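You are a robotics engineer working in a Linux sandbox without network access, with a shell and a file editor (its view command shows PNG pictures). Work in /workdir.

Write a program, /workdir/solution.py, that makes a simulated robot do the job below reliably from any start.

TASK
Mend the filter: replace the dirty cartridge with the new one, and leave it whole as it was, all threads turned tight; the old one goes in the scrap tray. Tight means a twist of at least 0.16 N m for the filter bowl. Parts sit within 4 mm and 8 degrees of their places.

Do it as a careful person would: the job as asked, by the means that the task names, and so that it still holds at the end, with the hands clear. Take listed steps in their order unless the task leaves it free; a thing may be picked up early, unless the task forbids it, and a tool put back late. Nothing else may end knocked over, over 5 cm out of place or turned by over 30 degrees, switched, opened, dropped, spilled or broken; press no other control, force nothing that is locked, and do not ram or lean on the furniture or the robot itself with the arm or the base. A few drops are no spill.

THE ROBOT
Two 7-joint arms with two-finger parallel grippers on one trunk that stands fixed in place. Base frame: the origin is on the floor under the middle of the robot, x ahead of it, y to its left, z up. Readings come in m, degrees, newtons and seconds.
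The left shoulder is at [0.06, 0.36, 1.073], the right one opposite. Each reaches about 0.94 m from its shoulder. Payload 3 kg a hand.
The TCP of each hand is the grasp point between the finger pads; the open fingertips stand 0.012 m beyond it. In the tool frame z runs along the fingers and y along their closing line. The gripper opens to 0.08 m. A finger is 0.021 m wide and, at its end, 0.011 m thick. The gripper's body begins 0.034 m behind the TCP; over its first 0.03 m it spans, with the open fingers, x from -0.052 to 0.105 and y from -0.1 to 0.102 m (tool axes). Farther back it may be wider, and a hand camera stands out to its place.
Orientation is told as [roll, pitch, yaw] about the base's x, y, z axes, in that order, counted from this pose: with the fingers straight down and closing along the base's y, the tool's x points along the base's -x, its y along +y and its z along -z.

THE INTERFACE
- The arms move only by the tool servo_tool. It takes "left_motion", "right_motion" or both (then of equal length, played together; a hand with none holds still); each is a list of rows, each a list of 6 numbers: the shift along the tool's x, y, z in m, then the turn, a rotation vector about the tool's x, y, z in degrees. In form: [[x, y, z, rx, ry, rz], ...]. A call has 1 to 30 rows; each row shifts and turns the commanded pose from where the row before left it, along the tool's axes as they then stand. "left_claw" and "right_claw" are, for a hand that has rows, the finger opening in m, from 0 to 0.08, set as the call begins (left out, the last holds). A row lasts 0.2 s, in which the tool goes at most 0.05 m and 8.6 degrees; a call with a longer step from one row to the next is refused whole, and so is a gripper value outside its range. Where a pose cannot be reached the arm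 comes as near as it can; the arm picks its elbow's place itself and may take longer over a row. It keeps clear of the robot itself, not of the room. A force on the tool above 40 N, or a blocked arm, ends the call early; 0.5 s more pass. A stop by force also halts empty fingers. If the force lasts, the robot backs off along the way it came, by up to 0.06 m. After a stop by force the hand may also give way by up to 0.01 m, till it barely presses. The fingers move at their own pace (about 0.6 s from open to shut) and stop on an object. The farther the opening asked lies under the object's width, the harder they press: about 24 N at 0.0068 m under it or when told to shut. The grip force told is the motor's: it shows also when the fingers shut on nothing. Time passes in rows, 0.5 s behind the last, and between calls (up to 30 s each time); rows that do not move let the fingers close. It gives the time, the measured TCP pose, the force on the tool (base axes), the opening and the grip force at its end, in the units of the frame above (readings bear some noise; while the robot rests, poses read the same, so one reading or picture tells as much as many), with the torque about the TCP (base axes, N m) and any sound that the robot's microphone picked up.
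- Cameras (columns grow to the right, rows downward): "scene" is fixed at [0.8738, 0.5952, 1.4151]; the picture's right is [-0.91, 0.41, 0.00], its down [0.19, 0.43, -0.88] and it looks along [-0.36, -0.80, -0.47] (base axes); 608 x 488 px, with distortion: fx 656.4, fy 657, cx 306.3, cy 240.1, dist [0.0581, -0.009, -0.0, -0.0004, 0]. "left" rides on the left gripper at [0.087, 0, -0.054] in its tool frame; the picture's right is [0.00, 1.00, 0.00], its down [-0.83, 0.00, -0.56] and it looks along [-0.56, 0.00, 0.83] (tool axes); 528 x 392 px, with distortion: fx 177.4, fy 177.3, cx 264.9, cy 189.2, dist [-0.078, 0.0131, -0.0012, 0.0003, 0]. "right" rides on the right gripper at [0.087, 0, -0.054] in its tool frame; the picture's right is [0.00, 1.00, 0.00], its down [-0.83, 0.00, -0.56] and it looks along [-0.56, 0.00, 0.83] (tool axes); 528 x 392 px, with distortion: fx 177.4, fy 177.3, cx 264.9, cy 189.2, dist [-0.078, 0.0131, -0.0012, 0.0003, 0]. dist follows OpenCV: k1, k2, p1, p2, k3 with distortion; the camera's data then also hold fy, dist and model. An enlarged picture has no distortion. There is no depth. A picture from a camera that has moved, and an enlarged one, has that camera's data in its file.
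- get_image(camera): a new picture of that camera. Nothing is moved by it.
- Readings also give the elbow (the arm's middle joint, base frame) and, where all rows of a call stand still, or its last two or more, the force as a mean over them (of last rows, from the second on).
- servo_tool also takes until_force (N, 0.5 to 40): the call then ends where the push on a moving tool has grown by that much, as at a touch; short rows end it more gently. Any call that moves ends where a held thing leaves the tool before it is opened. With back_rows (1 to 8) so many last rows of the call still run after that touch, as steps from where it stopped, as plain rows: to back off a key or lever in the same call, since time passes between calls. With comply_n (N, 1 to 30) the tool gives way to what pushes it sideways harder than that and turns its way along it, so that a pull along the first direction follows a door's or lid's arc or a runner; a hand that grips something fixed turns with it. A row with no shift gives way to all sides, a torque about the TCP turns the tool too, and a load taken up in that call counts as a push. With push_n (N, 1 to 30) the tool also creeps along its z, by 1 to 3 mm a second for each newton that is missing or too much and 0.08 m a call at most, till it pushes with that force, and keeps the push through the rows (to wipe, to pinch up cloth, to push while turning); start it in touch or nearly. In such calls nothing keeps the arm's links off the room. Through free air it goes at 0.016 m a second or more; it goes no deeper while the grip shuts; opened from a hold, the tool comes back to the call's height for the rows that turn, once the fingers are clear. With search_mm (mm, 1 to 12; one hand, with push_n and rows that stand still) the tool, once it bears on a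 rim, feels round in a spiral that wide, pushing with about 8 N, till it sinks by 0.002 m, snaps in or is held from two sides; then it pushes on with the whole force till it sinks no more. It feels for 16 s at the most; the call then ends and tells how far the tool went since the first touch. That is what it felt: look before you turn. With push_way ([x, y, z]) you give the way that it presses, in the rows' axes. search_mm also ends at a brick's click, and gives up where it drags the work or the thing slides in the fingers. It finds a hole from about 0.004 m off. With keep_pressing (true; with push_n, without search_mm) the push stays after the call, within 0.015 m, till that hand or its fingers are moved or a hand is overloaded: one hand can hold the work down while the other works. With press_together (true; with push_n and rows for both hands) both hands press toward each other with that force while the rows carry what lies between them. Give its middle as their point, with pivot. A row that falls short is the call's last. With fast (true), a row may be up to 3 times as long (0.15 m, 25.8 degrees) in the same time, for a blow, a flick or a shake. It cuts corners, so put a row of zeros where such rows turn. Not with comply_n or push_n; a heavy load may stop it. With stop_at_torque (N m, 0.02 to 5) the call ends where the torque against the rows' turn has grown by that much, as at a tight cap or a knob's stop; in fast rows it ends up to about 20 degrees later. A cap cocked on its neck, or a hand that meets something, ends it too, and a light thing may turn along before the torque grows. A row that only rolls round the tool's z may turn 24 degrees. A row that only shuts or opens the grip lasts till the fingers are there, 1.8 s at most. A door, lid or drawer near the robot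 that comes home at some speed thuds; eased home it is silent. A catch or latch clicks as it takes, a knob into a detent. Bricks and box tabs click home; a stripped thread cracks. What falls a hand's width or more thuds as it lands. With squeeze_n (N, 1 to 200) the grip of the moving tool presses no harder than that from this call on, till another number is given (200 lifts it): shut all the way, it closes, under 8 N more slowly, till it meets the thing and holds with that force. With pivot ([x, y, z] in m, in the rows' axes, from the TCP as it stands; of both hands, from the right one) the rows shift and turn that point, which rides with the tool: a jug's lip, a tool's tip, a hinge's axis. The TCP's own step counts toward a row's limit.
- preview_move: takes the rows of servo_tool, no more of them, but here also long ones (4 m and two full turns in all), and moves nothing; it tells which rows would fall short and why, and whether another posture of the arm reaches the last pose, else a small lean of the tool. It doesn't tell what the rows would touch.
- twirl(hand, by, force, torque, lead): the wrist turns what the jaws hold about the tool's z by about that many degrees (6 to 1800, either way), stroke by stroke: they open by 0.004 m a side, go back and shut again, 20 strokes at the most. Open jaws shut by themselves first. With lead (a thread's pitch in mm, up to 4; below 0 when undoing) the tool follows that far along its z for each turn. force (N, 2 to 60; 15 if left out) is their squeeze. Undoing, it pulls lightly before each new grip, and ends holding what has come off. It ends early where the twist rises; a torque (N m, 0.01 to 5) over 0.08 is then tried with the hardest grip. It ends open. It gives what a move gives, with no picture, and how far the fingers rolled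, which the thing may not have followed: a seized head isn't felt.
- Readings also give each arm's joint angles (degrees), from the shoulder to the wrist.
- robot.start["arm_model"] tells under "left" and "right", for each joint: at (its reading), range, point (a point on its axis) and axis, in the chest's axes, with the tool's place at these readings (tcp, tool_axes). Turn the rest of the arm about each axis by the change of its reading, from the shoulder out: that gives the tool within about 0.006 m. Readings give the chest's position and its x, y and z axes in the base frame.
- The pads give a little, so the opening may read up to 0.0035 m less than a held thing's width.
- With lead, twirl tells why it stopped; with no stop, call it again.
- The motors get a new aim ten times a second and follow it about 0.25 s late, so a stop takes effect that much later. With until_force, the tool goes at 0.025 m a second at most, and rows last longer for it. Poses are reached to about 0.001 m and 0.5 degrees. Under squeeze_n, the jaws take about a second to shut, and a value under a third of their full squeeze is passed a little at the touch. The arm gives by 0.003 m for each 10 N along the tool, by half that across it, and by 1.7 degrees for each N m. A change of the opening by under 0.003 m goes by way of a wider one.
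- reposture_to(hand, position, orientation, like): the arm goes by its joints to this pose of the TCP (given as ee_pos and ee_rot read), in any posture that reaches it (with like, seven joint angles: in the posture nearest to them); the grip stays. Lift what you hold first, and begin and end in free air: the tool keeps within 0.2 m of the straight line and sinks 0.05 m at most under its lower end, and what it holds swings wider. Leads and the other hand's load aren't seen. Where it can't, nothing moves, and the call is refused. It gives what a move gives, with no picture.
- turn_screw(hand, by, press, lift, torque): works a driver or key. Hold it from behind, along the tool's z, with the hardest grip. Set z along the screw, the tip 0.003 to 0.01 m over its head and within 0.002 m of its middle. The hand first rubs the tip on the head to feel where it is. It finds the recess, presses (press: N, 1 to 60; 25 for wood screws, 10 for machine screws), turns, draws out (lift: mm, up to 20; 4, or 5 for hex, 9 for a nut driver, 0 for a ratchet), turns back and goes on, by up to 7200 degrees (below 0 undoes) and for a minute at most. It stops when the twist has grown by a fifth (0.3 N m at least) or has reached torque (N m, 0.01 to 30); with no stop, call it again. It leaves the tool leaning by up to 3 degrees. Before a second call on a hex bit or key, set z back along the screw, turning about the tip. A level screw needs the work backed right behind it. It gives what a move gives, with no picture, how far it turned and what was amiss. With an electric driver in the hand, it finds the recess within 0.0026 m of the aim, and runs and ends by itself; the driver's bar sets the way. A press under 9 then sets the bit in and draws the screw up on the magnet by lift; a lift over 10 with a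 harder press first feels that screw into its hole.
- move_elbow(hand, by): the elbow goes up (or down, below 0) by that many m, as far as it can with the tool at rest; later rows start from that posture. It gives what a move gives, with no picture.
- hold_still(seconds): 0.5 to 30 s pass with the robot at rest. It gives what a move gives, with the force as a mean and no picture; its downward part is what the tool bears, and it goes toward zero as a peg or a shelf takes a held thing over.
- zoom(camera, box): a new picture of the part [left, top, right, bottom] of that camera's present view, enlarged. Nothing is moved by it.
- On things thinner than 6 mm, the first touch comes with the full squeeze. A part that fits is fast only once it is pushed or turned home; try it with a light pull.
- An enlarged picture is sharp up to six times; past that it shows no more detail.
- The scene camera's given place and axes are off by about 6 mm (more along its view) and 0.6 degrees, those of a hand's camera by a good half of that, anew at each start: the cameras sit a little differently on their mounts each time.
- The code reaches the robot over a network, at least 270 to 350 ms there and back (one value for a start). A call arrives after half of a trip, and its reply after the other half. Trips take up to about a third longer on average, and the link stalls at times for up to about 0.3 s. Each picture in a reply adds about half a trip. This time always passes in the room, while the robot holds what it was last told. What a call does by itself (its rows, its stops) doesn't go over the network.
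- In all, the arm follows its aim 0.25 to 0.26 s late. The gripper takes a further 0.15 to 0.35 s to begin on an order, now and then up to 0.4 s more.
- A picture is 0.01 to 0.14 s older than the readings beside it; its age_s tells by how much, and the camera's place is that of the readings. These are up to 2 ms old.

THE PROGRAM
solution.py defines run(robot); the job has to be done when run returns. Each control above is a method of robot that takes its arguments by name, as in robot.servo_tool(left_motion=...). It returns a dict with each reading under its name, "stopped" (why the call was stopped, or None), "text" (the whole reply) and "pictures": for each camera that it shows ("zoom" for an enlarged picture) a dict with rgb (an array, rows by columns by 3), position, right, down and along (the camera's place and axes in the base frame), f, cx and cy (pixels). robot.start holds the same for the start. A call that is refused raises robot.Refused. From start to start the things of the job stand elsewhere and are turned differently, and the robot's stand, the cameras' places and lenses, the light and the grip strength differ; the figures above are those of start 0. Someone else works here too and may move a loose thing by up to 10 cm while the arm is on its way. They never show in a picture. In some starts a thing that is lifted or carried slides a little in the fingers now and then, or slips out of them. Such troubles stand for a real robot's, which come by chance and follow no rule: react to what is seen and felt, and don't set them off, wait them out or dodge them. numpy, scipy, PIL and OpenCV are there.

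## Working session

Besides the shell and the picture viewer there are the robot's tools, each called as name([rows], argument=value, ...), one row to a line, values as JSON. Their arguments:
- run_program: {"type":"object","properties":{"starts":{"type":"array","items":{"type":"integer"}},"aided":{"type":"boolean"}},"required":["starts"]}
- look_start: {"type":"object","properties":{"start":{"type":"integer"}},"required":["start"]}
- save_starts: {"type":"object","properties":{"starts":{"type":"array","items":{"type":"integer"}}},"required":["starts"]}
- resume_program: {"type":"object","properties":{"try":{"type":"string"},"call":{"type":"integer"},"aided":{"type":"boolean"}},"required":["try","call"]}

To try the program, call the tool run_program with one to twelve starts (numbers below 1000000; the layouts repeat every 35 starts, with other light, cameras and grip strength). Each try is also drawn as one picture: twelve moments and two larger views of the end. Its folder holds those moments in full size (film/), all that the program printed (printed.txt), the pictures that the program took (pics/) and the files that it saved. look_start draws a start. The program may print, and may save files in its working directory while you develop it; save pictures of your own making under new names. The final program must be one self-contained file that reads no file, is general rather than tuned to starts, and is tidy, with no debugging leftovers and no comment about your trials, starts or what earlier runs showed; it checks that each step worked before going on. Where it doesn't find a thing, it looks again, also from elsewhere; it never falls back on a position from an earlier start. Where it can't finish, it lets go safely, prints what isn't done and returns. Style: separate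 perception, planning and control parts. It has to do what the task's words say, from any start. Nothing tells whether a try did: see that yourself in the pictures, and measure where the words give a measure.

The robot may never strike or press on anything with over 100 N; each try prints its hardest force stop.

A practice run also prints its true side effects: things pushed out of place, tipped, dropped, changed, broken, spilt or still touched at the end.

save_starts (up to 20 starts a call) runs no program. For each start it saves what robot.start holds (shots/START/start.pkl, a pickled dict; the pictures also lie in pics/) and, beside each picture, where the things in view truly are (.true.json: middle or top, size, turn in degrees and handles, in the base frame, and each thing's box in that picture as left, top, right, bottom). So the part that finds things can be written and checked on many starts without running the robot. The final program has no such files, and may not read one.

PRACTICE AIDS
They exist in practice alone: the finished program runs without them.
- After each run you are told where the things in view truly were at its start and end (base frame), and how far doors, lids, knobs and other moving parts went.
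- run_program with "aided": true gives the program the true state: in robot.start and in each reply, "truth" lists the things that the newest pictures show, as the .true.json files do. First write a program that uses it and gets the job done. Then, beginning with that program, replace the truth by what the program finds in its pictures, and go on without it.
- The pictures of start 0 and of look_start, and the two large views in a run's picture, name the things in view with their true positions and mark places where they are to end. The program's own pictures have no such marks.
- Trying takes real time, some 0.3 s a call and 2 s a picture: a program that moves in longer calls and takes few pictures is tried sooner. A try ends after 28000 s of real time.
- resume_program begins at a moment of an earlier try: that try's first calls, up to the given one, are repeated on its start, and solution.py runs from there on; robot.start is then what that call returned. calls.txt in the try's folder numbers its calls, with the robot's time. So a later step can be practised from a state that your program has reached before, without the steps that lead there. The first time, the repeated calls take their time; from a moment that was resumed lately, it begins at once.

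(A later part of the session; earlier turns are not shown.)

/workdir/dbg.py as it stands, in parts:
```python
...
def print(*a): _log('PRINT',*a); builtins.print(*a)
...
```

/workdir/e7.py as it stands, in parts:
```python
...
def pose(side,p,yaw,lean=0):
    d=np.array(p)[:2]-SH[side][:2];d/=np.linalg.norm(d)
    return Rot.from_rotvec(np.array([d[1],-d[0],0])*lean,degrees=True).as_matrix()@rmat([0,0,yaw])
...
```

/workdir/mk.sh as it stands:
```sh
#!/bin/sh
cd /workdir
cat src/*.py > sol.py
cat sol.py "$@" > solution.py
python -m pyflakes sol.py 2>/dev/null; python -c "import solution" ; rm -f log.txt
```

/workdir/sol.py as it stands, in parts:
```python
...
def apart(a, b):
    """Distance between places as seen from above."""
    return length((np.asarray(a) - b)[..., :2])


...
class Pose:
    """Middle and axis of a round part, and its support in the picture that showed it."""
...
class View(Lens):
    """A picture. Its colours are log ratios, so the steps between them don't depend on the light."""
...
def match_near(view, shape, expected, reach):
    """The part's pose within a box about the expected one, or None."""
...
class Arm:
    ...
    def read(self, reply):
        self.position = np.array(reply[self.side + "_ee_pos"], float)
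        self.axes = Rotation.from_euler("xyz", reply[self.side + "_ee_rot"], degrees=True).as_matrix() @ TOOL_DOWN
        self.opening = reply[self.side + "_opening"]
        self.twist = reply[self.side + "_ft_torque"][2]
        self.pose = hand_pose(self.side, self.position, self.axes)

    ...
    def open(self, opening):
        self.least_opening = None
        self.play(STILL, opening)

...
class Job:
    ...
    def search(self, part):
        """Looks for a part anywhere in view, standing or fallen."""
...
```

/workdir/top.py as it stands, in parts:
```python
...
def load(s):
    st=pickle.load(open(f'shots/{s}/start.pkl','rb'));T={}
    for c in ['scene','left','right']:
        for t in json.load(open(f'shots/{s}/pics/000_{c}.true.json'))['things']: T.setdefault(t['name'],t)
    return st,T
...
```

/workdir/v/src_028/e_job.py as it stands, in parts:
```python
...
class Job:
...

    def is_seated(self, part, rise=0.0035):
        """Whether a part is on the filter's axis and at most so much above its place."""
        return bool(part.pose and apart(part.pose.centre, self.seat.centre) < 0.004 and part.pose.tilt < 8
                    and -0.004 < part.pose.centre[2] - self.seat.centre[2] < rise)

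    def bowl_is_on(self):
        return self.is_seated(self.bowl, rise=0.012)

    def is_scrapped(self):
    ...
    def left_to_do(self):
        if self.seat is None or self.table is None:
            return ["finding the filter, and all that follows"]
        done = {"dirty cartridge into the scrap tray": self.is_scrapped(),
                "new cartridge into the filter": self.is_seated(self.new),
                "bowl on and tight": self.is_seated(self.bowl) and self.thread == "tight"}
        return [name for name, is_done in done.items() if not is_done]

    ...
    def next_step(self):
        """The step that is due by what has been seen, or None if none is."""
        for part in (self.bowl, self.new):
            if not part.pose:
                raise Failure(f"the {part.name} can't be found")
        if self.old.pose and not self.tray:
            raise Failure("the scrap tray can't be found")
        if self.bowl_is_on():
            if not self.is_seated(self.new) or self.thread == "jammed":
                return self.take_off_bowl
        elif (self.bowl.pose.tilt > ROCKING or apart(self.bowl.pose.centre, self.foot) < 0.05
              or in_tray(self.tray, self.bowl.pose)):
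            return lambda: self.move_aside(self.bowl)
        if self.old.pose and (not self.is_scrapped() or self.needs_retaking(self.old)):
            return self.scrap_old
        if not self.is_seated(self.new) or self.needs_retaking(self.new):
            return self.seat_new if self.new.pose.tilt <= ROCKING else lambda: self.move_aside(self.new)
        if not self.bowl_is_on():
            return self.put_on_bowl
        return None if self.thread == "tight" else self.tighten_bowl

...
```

```bash
cd /workdir; cp solution.py v/good_029.py; head -c 1500 runs/029_start1010/calls.txt; echo; awk '{print $1,$2,$3,$4,$5}' runs/029_start1010/calls.txt | sed -n '60,364p' | tr '\n' ';' | cut -c1-6000
```

```text
1 0.2 s get_image
2 0.8 s get_image
3 4.8 s zoom
4 7.3 s get_image
5 8.2 s zoom
6 12.9 s servo_tool
7 13.3 s get_image
8 16.4 s servo_tool
9 18.3 s servo_tool
10 18.6 s zoom
11 24.6 s servo_tool
12 25.0 s zoom
13 30.4 s servo_tool
14 30.8 s zoom
15 36.1 s servo_tool
16 36.5 s zoom
17 41.8 s servo_tool
18 42.2 s zoom
19 49.2 s servo_tool
20 49.6 s get_image
21 50.2 s zoom
22 54.7 s servo_tool
23 55.1 s get_image
24 58.8 s servo_tool
25 59.1 s get_image
26 61.0 s servo_tool
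27 62.2 s servo_tool
28 63.2 s servo_tool
29 64.3 s servo_tool
30 65.4 s servo_tool
31 68.9 s servo_tool
32 70.0 s servo_tool
33 71.9 s servo_tool
34 77.6 s servo_tool
35 79.3 s servo_tool
36 80.3 s servo_tool
37 82.3 s servo_tool
38 88.2 s servo_tool
39 89.4 s servo_tool
40 90.5 s servo_tool
41 92.5 s servo_tool
42 98.1 s servo_tool
43 100.0 s servo_tool
44 101.1 s servo_tool
45 102.5 s servo_tool
46 108.1 s servo_tool
47 109.2 s servo_tool
48 110.3 s servo_tool
49 112.3 s servo_tool
50 117.9 s servo_tool
51 119.6 s servo_tool
52 120.7 s servo_tool
53 122.6 s servo_tool
54 128.3 s servo_tool
55 130.5 s servo_tool
56 136.2 s servo_tool
57 138.1 s servo_tool
58 138.5 s preview_move
59 140.2 s servo_tool
60 140.6 s zoom
61 143.3 s preview_move
62 145.7 s servo_tool
63 147.4 s servo_tool
64 150.8 s servo_tool
65 152.2 s servo_tool
66 152.6 s preview_move
67 154.0 s servo_tool
68 154.4 s zoom
69 156.1 s preview_move
70 157.7 s servo_tool
71 158.1 s zoom
72 160.8 s servo_tool
73 161.9 s servo_tool
74 163.0 s serv
60 140.6 s zoom ;61 143.3 s preview_move ;62 145.7 s servo_tool ;63 147.4 s servo_tool ;64 150.8 s servo_tool ;65 152.2 s servo_tool ;66 152.6 s preview_move ;67 154.0 s servo_tool ;68 154.4 s zoom ;69 156.1 s preview_move ;70 157.7 s servo_tool ;71 158.1 s zoom ;72 160.8 s servo_tool ;73 161.9 s servo_tool ;74 163.0 s servo_tool ;75 164.0 s servo_tool ;76 167.1 s servo_tool ;77 167.4 s zoom ;78 170.3 s servo_tool ;79 171.5 s servo_tool ;80 173.4 s servo_tool ;81 175.5 s servo_tool ;82 175.9 s preview_move ;83 177.2 s servo_tool ;84 177.6 s zoom ;85 179.8 s preview_move ;86 182.1 s servo_tool ;87 182.4 s get_image ;88 184.3 s servo_tool ;89 187.8 s servo_tool ;90 189.2 s servo_tool ;91 189.6 s preview_move ;92 190.8 s servo_tool ;93 191.2 s zoom ;94 194.5 s preview_move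 ;95 196.8 s servo_tool ;96 197.2 s zoom ;97 200.4 s servo_tool ;98 201.4 s servo_tool ;99 205.2 s servo_tool ;100 205.5 s zoom ;101 208.9 s servo_tool ;102 210.0 s servo_tool ;103 211.1 s servo_tool ;104 212.2 s servo_tool ;105 214.2 s servo_tool ;106 216.0 s servo_tool ;107 216.3 s preview_move ;108 218.0 s servo_tool ;109 218.4 s zoom ;110 220.8 s preview_move ;111 223.4 s servo_tool ;112 223.8 s zoom ;113 226.8 s servo_tool ;114 228.0 s servo_tool ;115 229.1 s servo_tool ;116 230.2 s servo_tool ;117 230.6 s zoom ;118 233.8 s servo_tool ;119 234.8 s servo_tool ;120 235.2 s zoom ;121 241.3 s servo_tool ;122 241.7 s zoom ;123 245.0 s servo_tool ;124 245.4 s preview_move ;125 246.7 s servo_tool ;126 247.1 s zoom ;127 249.9 s preview_move ;128 252.4 s servo_tool ;129 252.8 s zoom ;130 256.1 s servo_tool ;131 257.2 s servo_tool ;132 258.3 s servo_tool ;133 259.4 s servo_tool ;134 263.6 s servo_tool ;135 264.0 s zoom ;136 267.4 s servo_tool ;137 269.4 s servo_tool ;138 271.3 s servo_tool ;139 271.6 s preview_move ;140 273.7 s servo_tool ;141 274.0 s zoom ;142 276.7 s preview_move ;143 279.0 s servo_tool ;144 279.4 s zoom ;145 282.3 s servo_tool ;146 283.4 s servo_tool ;147 284.6 s servo_tool ;148 284.9 s zoom ;149 287.2 s zoom ;150 290.2 s servo_tool ;151 291.3 s servo_tool ;152 291.6 s zoom ;153 295.8 s servo_tool ;154 296.2 s zoom ;155 298.9 s servo_tool ;156 299.4 s preview_move ;157 300.8 s servo_tool ;158 301.2 s zoom ;159 302.8 s zoom ;160 306.4 s servo_tool ;161 307.5 s servo_tool ;162 308.7 s servo_tool ;163 309.8 s servo_tool ;164 310.9 s servo_tool ;165 314.4 s servo_tool ;166 315.5 s servo_tool ;167 316.6 s servo_tool ;168 318.9 s servo_tool ;169 324.6 s servo_tool ;170 326.5 s servo_tool ;171 332.3 s servo_tool ;172 333.4 s servo_tool ;173 335.3 s servo_tool ;174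 341.7 s servo_tool ;175 344.0 s servo_tool ;176 349.7 s servo_tool ;177 350.7 s servo_tool ;178 351.9 s servo_tool ;179 353.9 s servo_tool ;180 359.6 s servo_tool ;181 361.4 s servo_tool ;182 367.1 s servo_tool ;183 368.2 s servo_tool ;184 370.1 s servo_tool ;185 375.2 s servo_tool ;186 376.2 s servo_tool ;187 377.6 s hold_still ;188 379.0 s hold_still ;189 380.4 s hold_still ;190 381.8 s hold_still ;191 382.8 s servo_tool ;192 384.1 s hold_still ;193 385.5 s hold_still ;194 386.8 s hold_still ;195 388.2 s hold_still ;196 389.2 s servo_tool ;197 390.6 s hold_still ;198 391.9 s hold_still ;199 393.3 s hold_still ;200 394.6 s hold_still ;201 396.1 s servo_tool ;202 396.5 s preview_move ;203 397.9 s servo_tool ;204 398.2 s zoom ;205 404.0 s servo_tool ;206 404.3 s get_image ;207 405.0 s zoom ;208 406.8 s zoom ;209 409.3 s zoom ;210 416.4 s servo_tool ;211 417.6 s servo_tool ;212 421.2 s servo_tool ;213 422.3 s servo_tool ;214 424.3 s servo_tool ;215 429.9 s servo_tool ;216 431.5 s servo_tool ;217 432.5 s servo_tool ;218 434.4 s servo_tool ;219 440.1 s servo_tool ;220 441.2 s servo_tool ;221 443.1 s servo_tool ;222 448.8 s servo_tool ;223 450.6 s servo_tool ;224 451.7 s servo_tool ;225 453.2 s servo_tool ;226 458.8 s servo_tool ;227 461.0 s servo_tool ;228 466.6 s servo_tool ;229 468.4 s servo_tool ;230 469.5 s servo_tool ;231 471.4 s servo_tool ;232 477.1 s servo_tool ;233 478.1 s servo_tool ;234 479.2 s servo_tool ;235 481.4 s servo_tool ;236 487.1 s servo_tool ;237 489.1 s servo_tool ;238 489.5 s preview_move ;239 491.0 s servo_tool ;240 491.3 s zoom ;241 493.8 s preview_move ;242 496.2 s servo_tool ;243 497.9 s servo_tool ;244 501.4 s servo_tool ;245 503.0 s servo_tool ;246 503.4 s preview_move ;247 504.9 s servo_tool ;248 505.3 s zoom ;249 507.3 s preview_move ;250 509.0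 s servo_tool ;251 509.4 s zoom ;252 512.1 s servo_tool ;253 515.0 s servo_tool ;254 515.4 s zoom ;255 518.9 s servo_tool ;256 520.9 s servo_tool ;257 522.8 s servo_tool ;258 523.4 s preview_move ;259 524.7 s servo_tool ;260 525.1 s zoom ;261 527.1 s preview_move ;262 528.2 s servo_tool ;263 528.6 s zoom ;264 531.5 s servo_tool ;265 532.7 s servo_tool ;266 533.0 s zoom ;267 539.5 s servo_tool ;268 539.9 s zoom ;269 543.4 s servo_tool ;270 543.9 s preview_move ;271 545.3 s servo_tool ;272 545.6 s zoom ;273 547.9 s preview_move ;274 550.4 s servo_tool ;275 550.7 s zoom ;276 554.1 s servo_tool ;277 555.2 s servo_tool ;278 556.3 s servo_tool ;279 557.4 s servo_tool ;280 562.0 s servo_tool ;281 562.4 s zoom ;282 565.5 s servo_tool ;283 567.5 s servo_tool ;284 569.4 s servo_tool ;285 569.8 s preview_move ;286 571.6 s servo_tool ;287 572.0 s zoom ;288 574.3 s preview_move ;289 576.6 s servo_tool ;290 577.0 s zoom ;291 580.4 s servo_tool ;292 581.5 s servo_tool ;293 581.9 s zoom ;294 584.2 s zoom ;295 587.3 s servo_tool ;296 588.4 s servo_tool ;297 588.8 s zoom ;298 592.6 s servo_tool ;299 593.0 s zoom ;300 595.5 s servo_tool ;301 595.9 s preview_move ;302 597.2 s servo_tool ;303 597.7 s zoom ;304 599.2 s zoom ;305 603.1 s servo_tool ;306 604.2 s servo_tool ;307 607.6 s servo_tool ;308 608.7 s servo_tool ;309 609.8 s servo_tool ;310 611.8 s servo_tool ;311 617.5 s servo_tool ;312 619.8 s servo_tool ;313 625.5 s servo_tool ;314 627.7 s servo_tool ;315 633.4 s servo_tool ;316 635.3 s servo_tool ;317 641.0 s servo_tool ;318 642.0 s servo_tool ;319 644.0 s servo_tool ;320 649.6 s servo_tool ;321 651.
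```

View /workdir/runs/029_start1010/film.png

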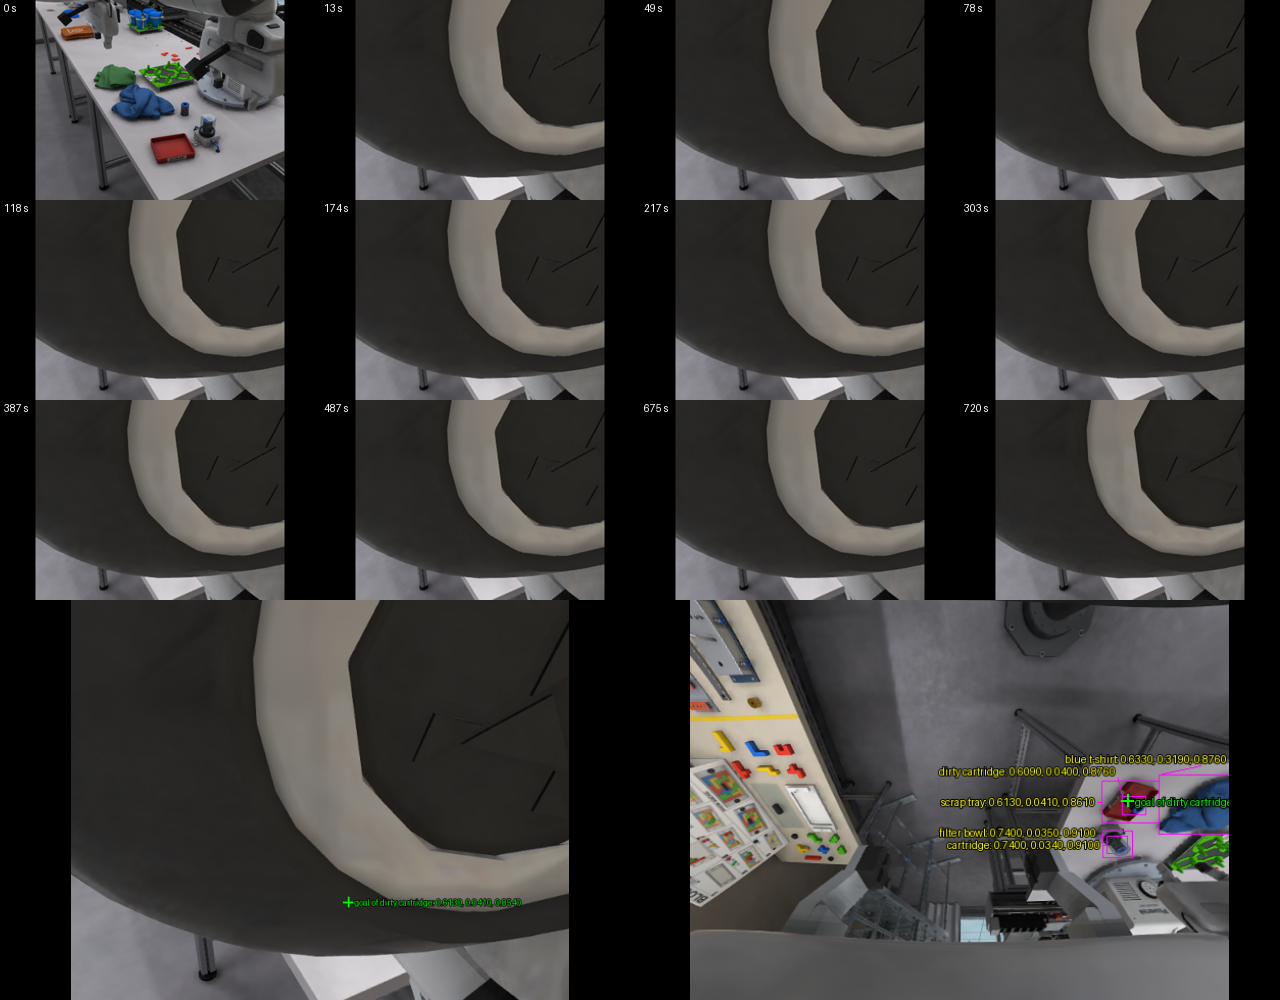

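```bash
cd /workdir && ls runs/029_start1010/pics | grep -v json | tr '\n' ' '; cat runs/029_start1010/pics/$(ls runs/029_start1010/pics | grep json | sed -n 30p)
```

```text
000_left.png 000_right.png 000_scene.png 001_scene.png 002_scene.png 003_zoom.png 004_scene.png 005_zoom.png 008_left.png 012_zoom.png 015_zoom.png 018_zoom.png 021_zoom.png 024_zoom.png 027_left.png 028_zoom.png 031_left.png 033_left.png 077_zoom.png 087_zoom.png 090_zoom.png 097_zoom.png 105_zoom.png 108_left.png 115_zoom.png 119_zoom.png 124_zoom.png 134_zoom.png 137_zoom.png 143_zoom.png 146_zoom.png 149_zoom.png 153_zoom.png 156_zoom.png 163_zoom.png 170_zoom.png 173_zoom.png 177_zoom.png 178_zoom.png 182_zoom.png 184_zoom.png 188_zoom.png 189_zoom.png 239_zoom.png 241_left.png 242_zoom.png 243_zoom.png 244_zoom.png 279_zoom.png 287_zoom.png 290_zoom.png 294_zoom.png 300_zoom.png 303_zoom.png 306_zoom.png 308_zoom.png 313_zoom.png 316_zoom.png 322_zoom.png 328_zoom.png 332_zoom.png 335_zoom.png 336_zoom.png 339_zoom.png 341_zoom.png 345_zoom.png 346_zoom.png 404_zoom.png 407_left.png 408_zoom.png 409_zoom.png 410_zoom.png {"position": [0.6527, 0.0354, 0.992], "right": [0.0001, 1.0, 0.0034], "down": [0.8167, -0.002, 0.577], "along": [0.577, 0.0027, -0.8167], "f": 450.6, "cx": 263.7, "cy": 38.7, "age_s": 0.12}
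```

```bash
cd /workdir && cat > t_1010.py <<'E'
import json,cv2,numpy as np,sol as S,sys
d='runs/029_start1010/pics/'
ims=[]
for n,sh,c in (('189',S.CARTRIDGE,[.74,.034,.91]),('239',S.FILLED_BOWL,[.74,.035,.91]),('242',S.FILLED_BOWL,[.74,.035,.91]),('243',S.CARTRIDGE,[.609,.04,.876]),('244',S.CARTRIDGE,[.74,.034,.91]),('410',S.CARTRIDGE,[.74,.034,.91])):
    p=json.load(open(d+n+'_zoom.json'));im=cv2.imread(d+n+'_zoom.png');p['rgb']=im[...,::-1];ims.append(cv2.resize(im,(420,320)))
    v=S.View(p,np.array(p['position']));r=S.match_near(v,sh,S.Pose(np.array(c),S.UP),np.full(3,0.014))
    print(n,p['position'],r and (((r.centre-c)*1000).round(1),round(r.tilt,1),round(r.support,2)))
cv2.imwrite('pics/m1010.png',np.vstack([np.hstack(ims[:3]),np.hstack(ims[3:])]))
E
python t_1010.py
```

```text
189 [0.696, -0.0424, 1.0316] (array([-2.2, -1.2, -1.8]), np.float64(0.4), np.float64(0.84))
239 [0.8009, 0.0939, 1.0289] (array([ 1.2,  2.3, -2. ]), np.float64(0.4), np.float64(0.89))
242 [0.5546, 0.0385, 1.1114] (array([-3.2,  0.5, -1.7]), np.float64(0.1), np.float64(1.01))
243 [0.5546, 0.0385, 1.1114] (array([-3.6,  0.9, -1.8]), np.float64(0.1), np.float64(0.99))
244 [0.5546, 0.0385, 1.1114] (array([-1. ,  1. , -4.2]), np.float64(0.7), np.float64(0.86))
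410 [0.5544, 0.0337, 1.1141] (array([-2.9,  1. , -2.3]), np.float64(0.4), np.float64(0.84))
```

View /workdir/pics/m1010.png

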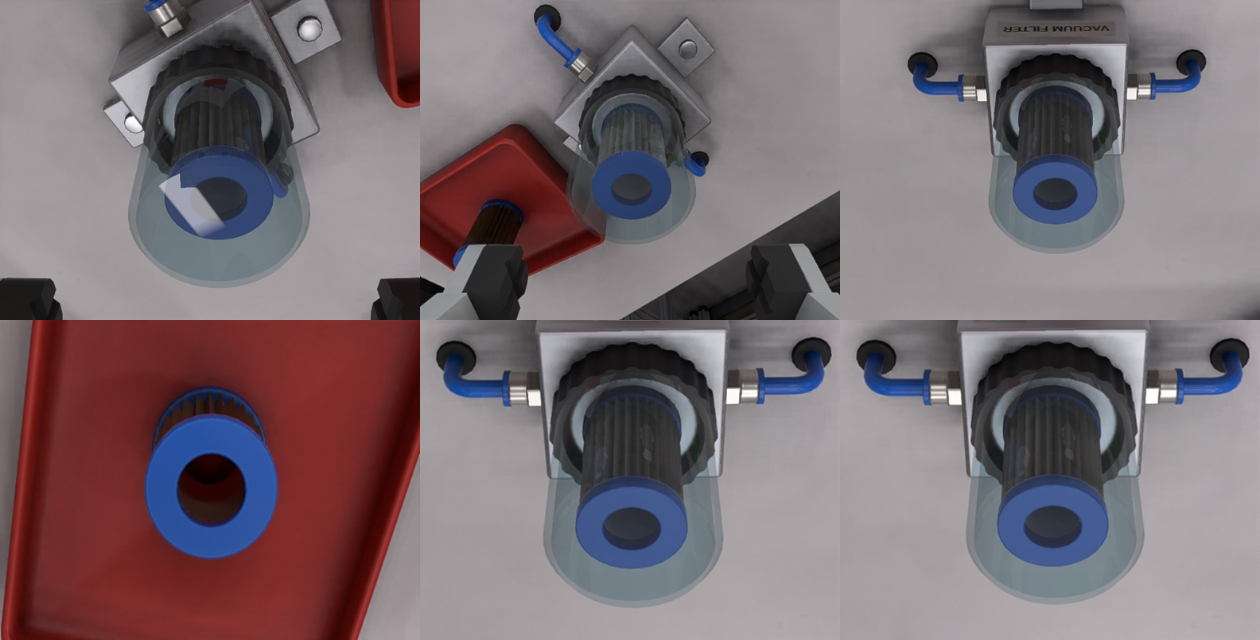

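```bash
cd /workdir && cat > t_seat.py <<'E'
import glob,re,numpy as np
R={'CART':[],'FULL':[]}
for f in sorted(glob.glob('runs/02[0-8]_*/log.txt')):
    L=open(f).read().split('\n')
    seat=None
    for l in L:
        m=re.search(r'camera_shift \[\[([^\]]*)\],\[([^\]]*)\]',l)
        if m: seat=np.array(m[2].split(),float)*1000
        m=re.search(r'match_near View (CART|FULL) P\(.*?\) \[.*?\] -> P\(\[([^\]]*)\] tilt ([\d.]+) hd \S+ s ([\d.]+)\) filter\[([^\]]*)\]t(\d+)\S+ dirty \[([^\]]*)\]\S+ cartri\[([^\]]*)\]',l)
        if not m or seat is None: continue
        est=np.array(m[2].split(),float);b=np.array(m[5].split(),float);c=np.array(m[8].split(),float)
        t=c if m[1]=='CART' else b
        if np.linalg.norm(t[:2]-seat[:2])<3 and t[2]<915 and t[2]>908 and np.linalg.norm(est-t)<20:
            e=est-seat;R[m[1]].append((np.linalg.norm(e[:2]),e[2]-(t[2]-910),float(m[3]),float(m[4]),f))
for k,v in R.items():
    a=np.array([x[:4] for x in v]);print(k,len(a));
    for i,n in enumerate(('lat','dz','tilt','sup')): print(' ',n,np.percentile(a[:,i],[0,1,5,50,95,99,100]).round(2))
    print(sorted(v,key=lambda x:-x[0])[:3])
E
python t_seat.py
```

```text
CART 233
  lat [0.1  0.2  0.26 0.89 1.69 2.01 4.51]
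  dz [-3.5  -2.65 -1.5  -0.3   0.6   1.    1.1 ]
  tilt [0.   0.03 0.1  0.4  0.8  1.4  3.8 ]
  sup [0.71 0.78 0.86 0.97 1.   1.   1.  ]
[(np.float64(4.509988913511878), np.float64(-3.5), 3.8, 0.78, 'runs/024_start72/log.txt'), (np.float64(2.4331050121192943), np.float64(-3.199999999999932), 0.4, 0.71, 'runs/028_start104/log.txt'), (np.float64(2.02484567313164), np.float64(-3.0), 0.6, 0.79, 'runs/026_start80/log.txt')]
FULL 189
  lat [0.   0.09 0.1  0.63 1.89 3.02 3.22]
  dz [-1.7  -1.51 -1.    0.3   1.2   1.91  2.1 ]
  tilt [0.   0.1  0.1  0.4  4.26 6.72 7.9 ]
  sup [0.67 0.73 0.74 0.89 1.03 1.05 1.06]
[(np.float64(3.220248437620919), np.float64(-0.8000000000000682), 6.9, 0.88, 'runs/024_start78/log.txt'), (np.float64(3.104834939252005), np.float64(-0.6000000000001364), 7.9, 0.89, 'runs/026_start83/log.txt'), (np.float64(3.0066592756745814), np.float64(-0.8000000000000682), 6.7, 0.81, 'runs/026_start84/log.txt')]
```

```bash
cd /workdir && grep -h "match_near View FULL" runs/024_start78/log.txt runs/026_start83/log.txt runs/026_start84/log.txt | sed 's/match_near View//; s/  */ /g' | cut -c1-200 | grep "tilt [4-9]\.[0-9] hd -\?[0-9]* s [0-9.]*) filter"; grep -B8 -A4 "tilt 7.9" runs/026_start83/log.txt | sed 's/match_near View//; s/  */ /g' | cut -c1-200; for f in runs/02[4-8]_*/log.txt; do n=$(grep -c ">> take_off_bowl" $f); [ $n -gt 1 ] && echo $f $n; done
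```

```text
[148 288] FULL P([740. 85.2 905.5] tilt 0.1 hd -25 s 0.82) [0.006 0.006 0.016] -> P([738.5 82.1 914.3] tilt 6.9 hd -114 s 0.88) filter[740 85 914]t0y-45 dirty [603 33 876]t0y-105 cartri[741 84 910]t0y
[197 389] FULL P([739.9 85. 911.1] tilt 0.0 hd 0 s 0.00) [0.012 0.012 0.012] -> P([738.3 84.2 911.4] tilt 4.0 hd -142 s 0.92) filter[740 85 910]t0y-39 dirty [603 33 876]t0y-105 cartri[741 84 910]t0y73
[180 326] FULL P([639.7 -15. 904.9] tilt 0.7 hd 168 s 0.83) [0.006 0.006 0.016] -> P([636.7 -14.3 914.3] tilt 7.9 hd 170 s 0.89) filter[640 -15 914]t0y-90 dirty [521 58 876]t0y-150 cartri[640 -16 910]
[145 262] FULL P([640.3 -14.9 905. ] tilt 0.4 hd 138 s 0.92) [0.006 0.006 0.016] -> P([637.2 -15.1 913.1] tilt 6.7 hd -180 s 0.81) filter[640 -15 914]t0y-86 dirty [509 44 876]t0y-105 cartri[641 -15 91
[149 266] FULL P([637.2 -15.1 913.1] tilt 6.7 hd -180 s 0.81) [0.012 0.012 0.012] -> P([638.1 -15.3 914. ] tilt 4.2 hd 179 s 0.87) filter[640 -15 914]t0y-86 dirty [509 44 876]t0y-105 cartri[641 -15 91
[169 311] settle H([641.9 -16. 983. ] yaw -15 lean [0.3 0.7]) -> None H([641.4 -15.9 982.7] yaw -15 lean [-0. 0.6]) op 0.0481
[170 311] BOWL P([639.2 -15. 960.6] tilt 0.3 hd 94 s 0.87) [0.006 0.006 0.016] -> P([639.2 -15. 970.7] tilt 0.3 hd 101 s 0.86) filter[640 -15 969]t0y-90 dirty [521 58 876]t0y-150 cartri[640 -16 910]t0
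[171 311] BOWL P([639.2 -15. 960.7] tilt 0.3 hd 101 s 0.86) [0.006 0.006 0.016] -> P([639.2 -15. 970.6] tilt 0.4 hd 96 s 0.86) filter[640 -15 969]t0y-90 dirty [521 58 876]t0y-150 cartri[640 -16 910]t0
[175 319] settle H([641.9 -16. 942.9] yaw -15 lean [0.3 0.7]) -> None H([640.8 -16. 943.3] yaw -15 lean [0.4 0.8]) op 0.0481
[176 319] FULL P([638.6 -15. 921.3] tilt 0.2 hd -36 s 0.86) [0.006 0.006 0.016] -> P([638.9 -15.3 930.6] tilt 0.4 hd -42 s 0.83) filter[639 -15 930]t1y-90 dirty [521 58 876]t0y-150 cartri[640 -16 910]
[177 322] settle H([641.6 -15.7 943.7] yaw -15 lean [0.1 0.5]) -> None H([641.4 -15.6 942.9] yaw -15 lean [0.3 0.2]) op 0.0481
[178 322] FULL P([639.6 -14.9 920.1] tilt 0.3 hd -150 s 0.83) [0.006 0.006 0.016] -> P([639.5 -14.9 930.2] tilt 0.7 hd -175 s 0.83) filter[640 -15 930]t0y-90 dirty [521 58 876]t0y-150 cartri[640 -16 9
[179 326] feel [H([641.4 -15.6 911.6] yaw -15 lean [0.3 0.2])] 5 0.0020 -> True H([641.6 -15.6 927.6] yaw -15 lean [0.1 0.3]) op 0.0481
[180 326] FULL P([639.7 -15. 904.9] tilt 0.7 hd 168 s 0.83) [0.006 0.006 0.016] -> P([636.7 -14.3 914.3] tilt 7.9 hd 170 s 0.89) filter[640 -15 914]t0y-90 dirty [521 58 876]t0y-150 cartri[640 -16 910]
[180 326] lower_onto_filter -> 0.0034 
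[184 330] FULL P([636.7 -14.3 914.3] tilt 7.9 hd 170 s 0.89) [0.012 0.012 0.012] -> P([638.9 -14.3 914.9] tilt 3.6 hd 151 s 0.94) filter[640 -15 914]t0y-90 dirty [521 58 876]t0y-150 cartri[640 -16 910
[185 330] CART P([639.7 -15.1 910.9] tilt 0.0 hd 0 s 0.00) [0.012 0.012 0.012] -> P([640.5 -15.9 910.9] tilt 0.6 hd 91 s 0.89) filter[640 -15 914]t0y-90 dirty [521 58 876]t0y-150 cartri[640 -16 910]t0
[185 330] >> tighten_bowl filter[640 -15 914]t0y-90 dirty [521 58 876]t0y-150 cartri[640 -16 910]t0y143
[189 342] settle H([639.7 -15.1 976.7] yaw 168 lean [0. 0.]) -> None H([640.1 -15.3 976.8] yaw 168 lean [ 0.1 -0.1]) op 0.08
[190 346] feel [H([639.7 -15.1 954.9] yaw 168 lean [0. 0.]),H([639.7 -15.1 919.9] yaw 168 lean [0. 0.])] -> False H([639.9 -14.8 919.5] yaw 168 lean [-0.2 0.2]) op 0.08
runs/028_start104/log.txt 2
```

```bash
cd /workdir && python - <<'E'
def sub(f,a,b,n=1):
    s=open(f).read(); assert s.count(a)==n,(f,a,s.count(a)); open(f,'w').write(s.replace(a,b))
J='src/e_job.py'
sub(J,'''    def is_seated(self, part, rise=0.0035):
        """Whether a part is on the filter's axis and at most so much above its place."""
        return bool(part.pose and apart(part.pose.centre, self.seat.centre) < 0.004 and part.pose.tilt < 8
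                    and -0.004 < part.pose.centre[2] - self.seat.centre[2] < rise)

    def bowl_is_on(self):
        return self.is_seated(self.bowl, rise=0.012)
''','''    def is_seated(self, part):
        """Whether a cartridge is over the peg, or the bowl over the neck, screwed down or not."""
        rise = 0.012 if part is self.bowl else 0.006
        return bool(part.pose and apart(part.pose.centre, self.seat.centre) < 0.007 and part.pose.tilt < 12
                    and -0.009 < part.pose.centre[2] - self.seat.centre[2] < rise)
''')
s=open(J).read().replace('self.bowl_is_on()','self.is_seated(self.bowl)');open(J,'w').write(s)
E
./mk.sh dbg.py; grep -n "is_seated" src/e_job.py; grep -n "\.seat\b" drop.py dbg.py
```

```text
52:    def is_seated(self, part):
69:                "new cartridge into the filter": self.is_seated(self.new),
70:                "bowl on and tight": self.is_seated(self.bowl) and self.thread == "tight"}
451:        if self.is_seated(self.bowl):
452:            if not self.is_seated(self.new) or self.thread == "jammed":
459:        if not self.is_seated(self.new) or self.needs_retaking(self.new):
461:        if not self.is_seated(self.bowl):
```

run_program(starts=[105,106,107,108,109,110,111,112,113,114,115,116], aided=true)

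```text
start 105: the program ran to its end; ended at 385 s after 198 calls; force stops 0; side effects: none; picture: runs/030_start105/film.png
truly, at the start (base frame, m): cartridge middle [0.57, 0.037, 0.872], turned 19.0 degrees; filter bowl middle [0.74, -0.065, 0.91], turned -90.0 degrees; dirty cartridge middle [0.74, -0.065, 0.91], turned -90.0 degrees; scrap top [0.594, -0.085, 0.854], turned -70.0 degrees; blue t-shirt middle [0.632, 0.219, 0.876]; scrap tray middle [0.594, -0.085, 0.861], turned -70.0 degrees
truly, at the end (base frame, m): cartridge middle [0.739, -0.066, 0.91], turned 20.0 degrees; filter bowl middle [0.74, -0.065, 0.91], turned -62.0 degrees; dirty cartridge middle [0.592, -0.087, 0.876], turned -89.0 degrees; scrap top [0.594, -0.085, 0.854], turned -70.0 degrees; scrap tray middle [0.594, -0.085, 0.861], turned -70.0 degrees; blue t-shirt middle [0.632, 0.219, 0.876]
The filter is mended.

start 106: the program ran to its end; ended at 385 s after 198 calls; force stops 0; side effects: none; picture: runs/030_start106/film.png
truly, at the start (base frame, m): cartridge middle [0.434, 0.1, 0.872], turned -12.0 degrees; filter bowl middle [0.64, -0.015, 0.91], turned -90.0 degrees; dirty cartridge middle [0.64, -0.015, 0.91], turned -90.0 degrees; scrap top [0.493, -0.054, 0.854], turned -20.0 degrees; blue t-shirt middle [0.532, 0.269, 0.876]; scrap tray middle [0.493, -0.054, 0.861], turned -20.0 degrees; cup pallet middle [0.75, 0.445, 0.875], turned -90.0 degrees
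truly, at the end (base frame, m): cartridge middle [0.639, -0.015, 0.91], turned -12.0 degrees; filter bowl middle [0.64, -0.015, 0.91], turned -139.0 degrees; dirty cartridge middle [0.489, -0.055, 0.876], turned -135.0 degrees; scrap top [0.493, -0.054, 0.854], turned -20.0 degrees; scrap tray middle [0.493, -0.054, 0.861], turned -20.0 degrees; blue t-shirt middle [0.532, 0.269, 0.876]
The filter is mended.

start 107: the program ran to its end; ended at 387 s after 207 calls; force stops 0; side effects: none; picture: runs/030_start107/film.png
truly, at the start (base frame, m): cartridge middle [0.661, -0.012, 0.872], turned 18.0 degrees; filter bowl middle [0.74, -0.115, 0.91], turned -90.0 degrees; dirty cartridge middle [0.74, -0.115, 0.91], turned -90.0 degrees; scrap top [0.596, -0.128, 0.854], turned -88.0 degrees; blue t-shirt middle [0.632, 0.169, 0.876]; scrap tray middle [0.596, -0.128, 0.861], turned -88.0 degrees; cup pallet middle [0.85, 0.345, 0.875], turned -90.0 degrees
truly, at the end (base frame, m): cartridge middle [0.741, -0.114, 0.91], turned 9.0 degrees; filter bowl middle [0.74, -0.115, 0.91], turned -55.0 degrees; dirty cartridge middle [0.596, -0.127, 0.876], turned -90.0 degrees; scrap top [0.596, -0.128, 0.854], turned -88.0 degrees; scrap tray middle [0.596, -0.128, 0.861], turned -88.0 degrees; blue t-shirt middle [0.632, 0.169, 0.876]
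Setback: the bowl doesn't show where it was.
The filter is mended.

start 108: the program ran to its end; ended at 475 s after 236 calls; force stops 0; side effects: none; picture: runs/030_start108/film.png
truly, at the start (base frame, m): cartridge middle [0.602, -0.036, 0.872], turned -176.0 degrees; filter bowl middle [0.64, 0.035, 0.91], turned -90.0 degrees; dirty cartridge middle [0.64, 0.035, 0.91], turned -90.0 degrees; scrap top [0.475, 0.009, 0.854], turned -97.0 degrees; blue t-shirt middle [0.533, 0.319, 0.876]; scrap tray middle [0.475, 0.009, 0.861], turned -97.0 degrees
truly, at the end (base frame, m): cartridge middle [0.64, 0.034, 0.91], turned -177.0 degrees; filter bowl middle [0.64, 0.035, 0.91], turned -57.0 degrees; dirty cartridge middle [0.477, 0.007, 0.876], turned -80.0 degrees; scrap top [0.475, 0.009, 0.854], turned -97.0 degrees; scrap tray middle [0.475, 0.009, 0.861], turned -97.0 degrees; blue t-shirt middle [0.533, 0.319, 0.876]
Setback: the bowl doesn't show where it was.
The filter is mended.

start 109: the program ran to its end; ended at 397 s after 207 calls; force stops 0; side effects: none; picture: runs/030_start109/film.png
truly, at the start (base frame, m): cartridge middle [0.531, 0.065, 0.872], turned -58.0 degrees; filter bowl middle [0.69, -0.065, 0.91], turned -90.0 degrees; dirty cartridge middle [0.69, -0.065, 0.91], turned -90.0 degrees; scrap top [0.539, -0.073, 0.854], turned -32.0 degrees; blue t-shirt middle [0.582, 0.219, 0.876]; scrap tray middle [0.539, -0.073, 0.861], turned -32.0 degrees
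truly, at the end (base frame, m): cartridge middle [0.691, -0.065, 0.91], turned -59.0 degrees; filter bowl middle [0.69, -0.065, 0.91], turned -123.0 degrees; dirty cartridge middle [0.54, -0.071, 0.876], turned -90.0 degrees; scrap top [0.539, -0.073, 0.854], turned -32.0 degrees; scrap tray middle [0.539, -0.073, 0.861], turned -32.0 degrees; blue t-shirt middle [0.582, 0.219, 0.876]
The filter is mended.

start 110: the program ran to its end; ended at 414 s after 221 calls; force stops 0; side effects: none; picture: runs/030_start110/film.png
truly, at the start (base frame, m): cartridge middle [0.727, -0.17, 0.872], turned -34.0 degrees; filter bowl middle [0.79, -0.115, 0.91], turned -90.0 degrees; dirty cartridge middle [0.79, -0.115, 0.91], turned -90.0 degrees; scrap top [0.63, -0.129, 0.854], turned -97.0 degrees; blue t-shirt middle [0.682, 0.169, 0.876]; scrap tray middle [0.63, -0.129, 0.861], turned -97.0 degrees; cup pallet middle [0.9, 0.345, 0.875], turned -90.0 degrees
truly, at the end (base frame, m): cartridge middle [0.789, -0.115, 0.91], turned -33.0 degrees; filter bowl middle [0.79, -0.115, 0.91], turned -115.0 degrees; dirty cartridge middle [0.629, -0.129, 0.876], turned -60.0 degrees; scrap top [0.63, -0.129, 0.854], turned -97.0 degrees; scrap tray middle [0.63, -0.129, 0.861], turned -97.0 degrees; blue t-shirt middle [0.682, 0.169, 0.876]
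The filter is mended.

start 111: the program ran to its end; ended at 407 s after 202 calls; force stops 0; side effects: none; picture: runs/030_start111/film.png
truly, at the start (base frame, m): cartridge middle [0.564, 0.05, 0.872], turned 164.0 degrees; filter bowl middle [0.74, -0.015, 0.91], turned -90.0 degrees; dirty cartridge middle [0.74, -0.015, 0.91], turned -90.0 degrees; scrap top [0.595, -0.063, 0.854], turned -89.0 degrees; scrap tray middle [0.595, -0.063, 0.861], turned -89.0 degrees; blue t-shirt middle [0.632, 0.269, 0.876]
truly, at the end (base frame, m): cartridge middle [0.741, -0.015, 0.91], turned 165.0 degrees; filter bowl middle [0.74, -0.015, 0.91], turned -64.0 degrees; dirty cartridge middle [0.594, -0.065, 0.876], turned -90.0 degrees; scrap top [0.595, -0.063, 0.854], turned -89.0 degrees; scrap tray middle [0.595, -0.063, 0.861], turned -89.0 degrees; blue t-shirt middle [0.632, 0.269, 0.876]
The filter is mended.

start 112: the program ran to its end; ended at 388 s after 194 calls; force stops 0; side effects: none; picture: runs/030_start112/film.png
truly, at the start (base frame, m): cartridge middle [0.71, 0.018, 0.872], turned 112.0 degrees; filter bowl middle [0.69, -0.115, 0.91], turned -90.0 degrees; dirty cartridge middle [0.69, -0.115, 0.91], turned -90.0 degrees; scrap top [0.549, -0.114, 0.854], turned -34.0 degrees; blue t-shirt middle [0.582, 0.169, 0.876]; scrap tray middle [0.549, -0.114, 0.861], turned -34.0 degrees; cup pallet middle [0.8, 0.345, 0.875], turned -90.0 degrees
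truly, at the end (base frame, m): cartridge middle [0.69, -0.114, 0.91], turned 112.0 degrees; filter bowl middle [0.69, -0.115, 0.91], turned -152.0 degrees; dirty cartridge middle [0.549, -0.115, 0.876], turned -90.0 degrees; scrap top [0.549, -0.114, 0.854], turned -34.0 degrees; scrap tray middle [0.549, -0.114, 0.861], turned -34.0 degrees; blue t-shirt middle [0.582, 0.169, 0.876]
The filter is mended.

start 113: the program ran to its end; ended at 377 s after 187 calls; force stops 0; side effects: none; picture: runs/030_start113/film.png
truly, at the start (base frame, m): cartridge middle [0.668, 0.171, 0.872], turned 73.0 degrees; filter bowl middle [0.74, 0.085, 0.91], turned -90.0 degrees; dirty cartridge middle [0.74, 0.085, 0.91], turned -90.0 degrees; scrap top [0.605, 0.034, 0.854], turned -91.0 degrees; blue t-shirt middle [0.633, 0.369, 0.876]; scrap tray middle [0.605, 0.034, 0.861], turned -91.0 degrees
truly, at the end (base frame, m): cartridge middle [0.741, 0.085, 0.91], turned 74.0 degrees; filter bowl middle [0.74, 0.085, 0.91], turned -93.0 degrees; dirty cartridge middle [0.606, 0.035, 0.876], turned -159.0 degrees; scrap top [0.605, 0.034, 0.854], turned -91.0 degrees; scrap tray middle [0.605, 0.034, 0.861], turned -91.0 degrees; blue t-shirt middle [0.633, 0.369, 0.876]
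The filter is mended.

start 114: the program ran to its end; ended at 371 s after 195 calls; force stops 0; side effects: none; picture: runs/030_start114/film.png
truly, at the start (base frame, m): cartridge middle [0.744, 0.107, 0.872], turned 22.0 degrees; filter bowl middle [0.69, -0.015, 0.91], turned -90.0 degrees; dirty cartridge middle [0.69, -0.015, 0.91], turned -90.0 degrees; scrap top [0.535, -0.01, 0.854], turned -75.0 degrees; blue t-shirt middle [0.582, 0.269, 0.876]; scrap tray middle [0.535, -0.01, 0.861], turned -75.0 degrees
truly, at the end (base frame, m): cartridge middle [0.689, -0.014, 0.91], turned 12.0 degrees; filter bowl middle [0.69, -0.015, 0.91], turned -29.0 degrees; dirty cartridge middle [0.534, -0.01, 0.876], turned -107.0 degrees; scrap top [0.535, -0.01, 0.854], turned -75.0 degrees; scrap tray middle [0.535, -0.01, 0.861], turned -75.0 degrees; blue t-shirt middle [0.582, 0.269, 0.876]
The filter is mended.

start 115: the program ran to its end; ended at 385 s after 200 calls; force stops 0; side effects: none; picture: runs/030_start115/film.png
truly, at the start (base frame, m): cartridge middle [0.692, -0.023, 0.872], turned -111.0 degrees; filter bowl middle [0.69, -0.115, 0.91], turned -90.0 degrees; dirty cartridge middle [0.69, -0.115, 0.91], turned -90.0 degrees; scrap top [0.53, -0.125, 0.854], turned 16.0 degrees; blue t-shirt middle [0.582, 0.169, 0.876]; cup pallet middle [0.8, 0.345, 0.875], turned -90.0 degrees; scrap tray middle [0.53, -0.125, 0.861], turned 16.0 degrees
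truly, at the end (base frame, m): cartridge middle [0.69, -0.116, 0.91], turned -111.0 degrees; filter bowl middle [0.69, -0.115, 0.91], turned -95.0 degrees; dirty cartridge middle [0.529, -0.125, 0.876], turned -90.0 degrees; scrap top [0.53, -0.125, 0.854], turned 16.0 degrees; scrap tray middle [0.53, -0.125, 0.861], turned 16.0 degrees; blue t-shirt middle [0.582, 0.169, 0.876]
The filter is mended.

start 116: the program ran to its end; ended at 574 s after 275 calls; force stops 0; side effects: none; picture: runs/030_start116/film.png
truly, at the start (base frame, m): cartridge middle [0.55, 0.12, 0.872], turned -161.0 degrees; filter bowl middle [0.69, 0.035, 0.91], turned -90.0 degrees; dirty cartridge middle [0.69, 0.035, 0.91], turned -90.0 degrees; scrap top [0.532, -0.021, 0.854], turned 70.0 degrees; blue t-shirt middle [0.583, 0.319, 0.876]; scrap tray middle [0.532, -0.021, 0.861], turned 70.0 degrees
truly, at the end (base frame, m): cartridge middle [0.691, 0.035, 0.91], turned -161.0 degrees; filter bowl middle [0.69, 0.035, 0.91], turned -85.0 degrees; dirty cartridge middle [0.53, -0.021, 0.876], turned -135.0 degrees; scrap top [0.532, -0.021, 0.854], turned 70.0 degrees; scrap tray middle [0.532, -0.021, 0.861], turned 70.0 degrees; blue t-shirt middle [0.583, 0.319, 0.876]
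Setback: the fingers didn't close on the part.
The filter is mended.
```

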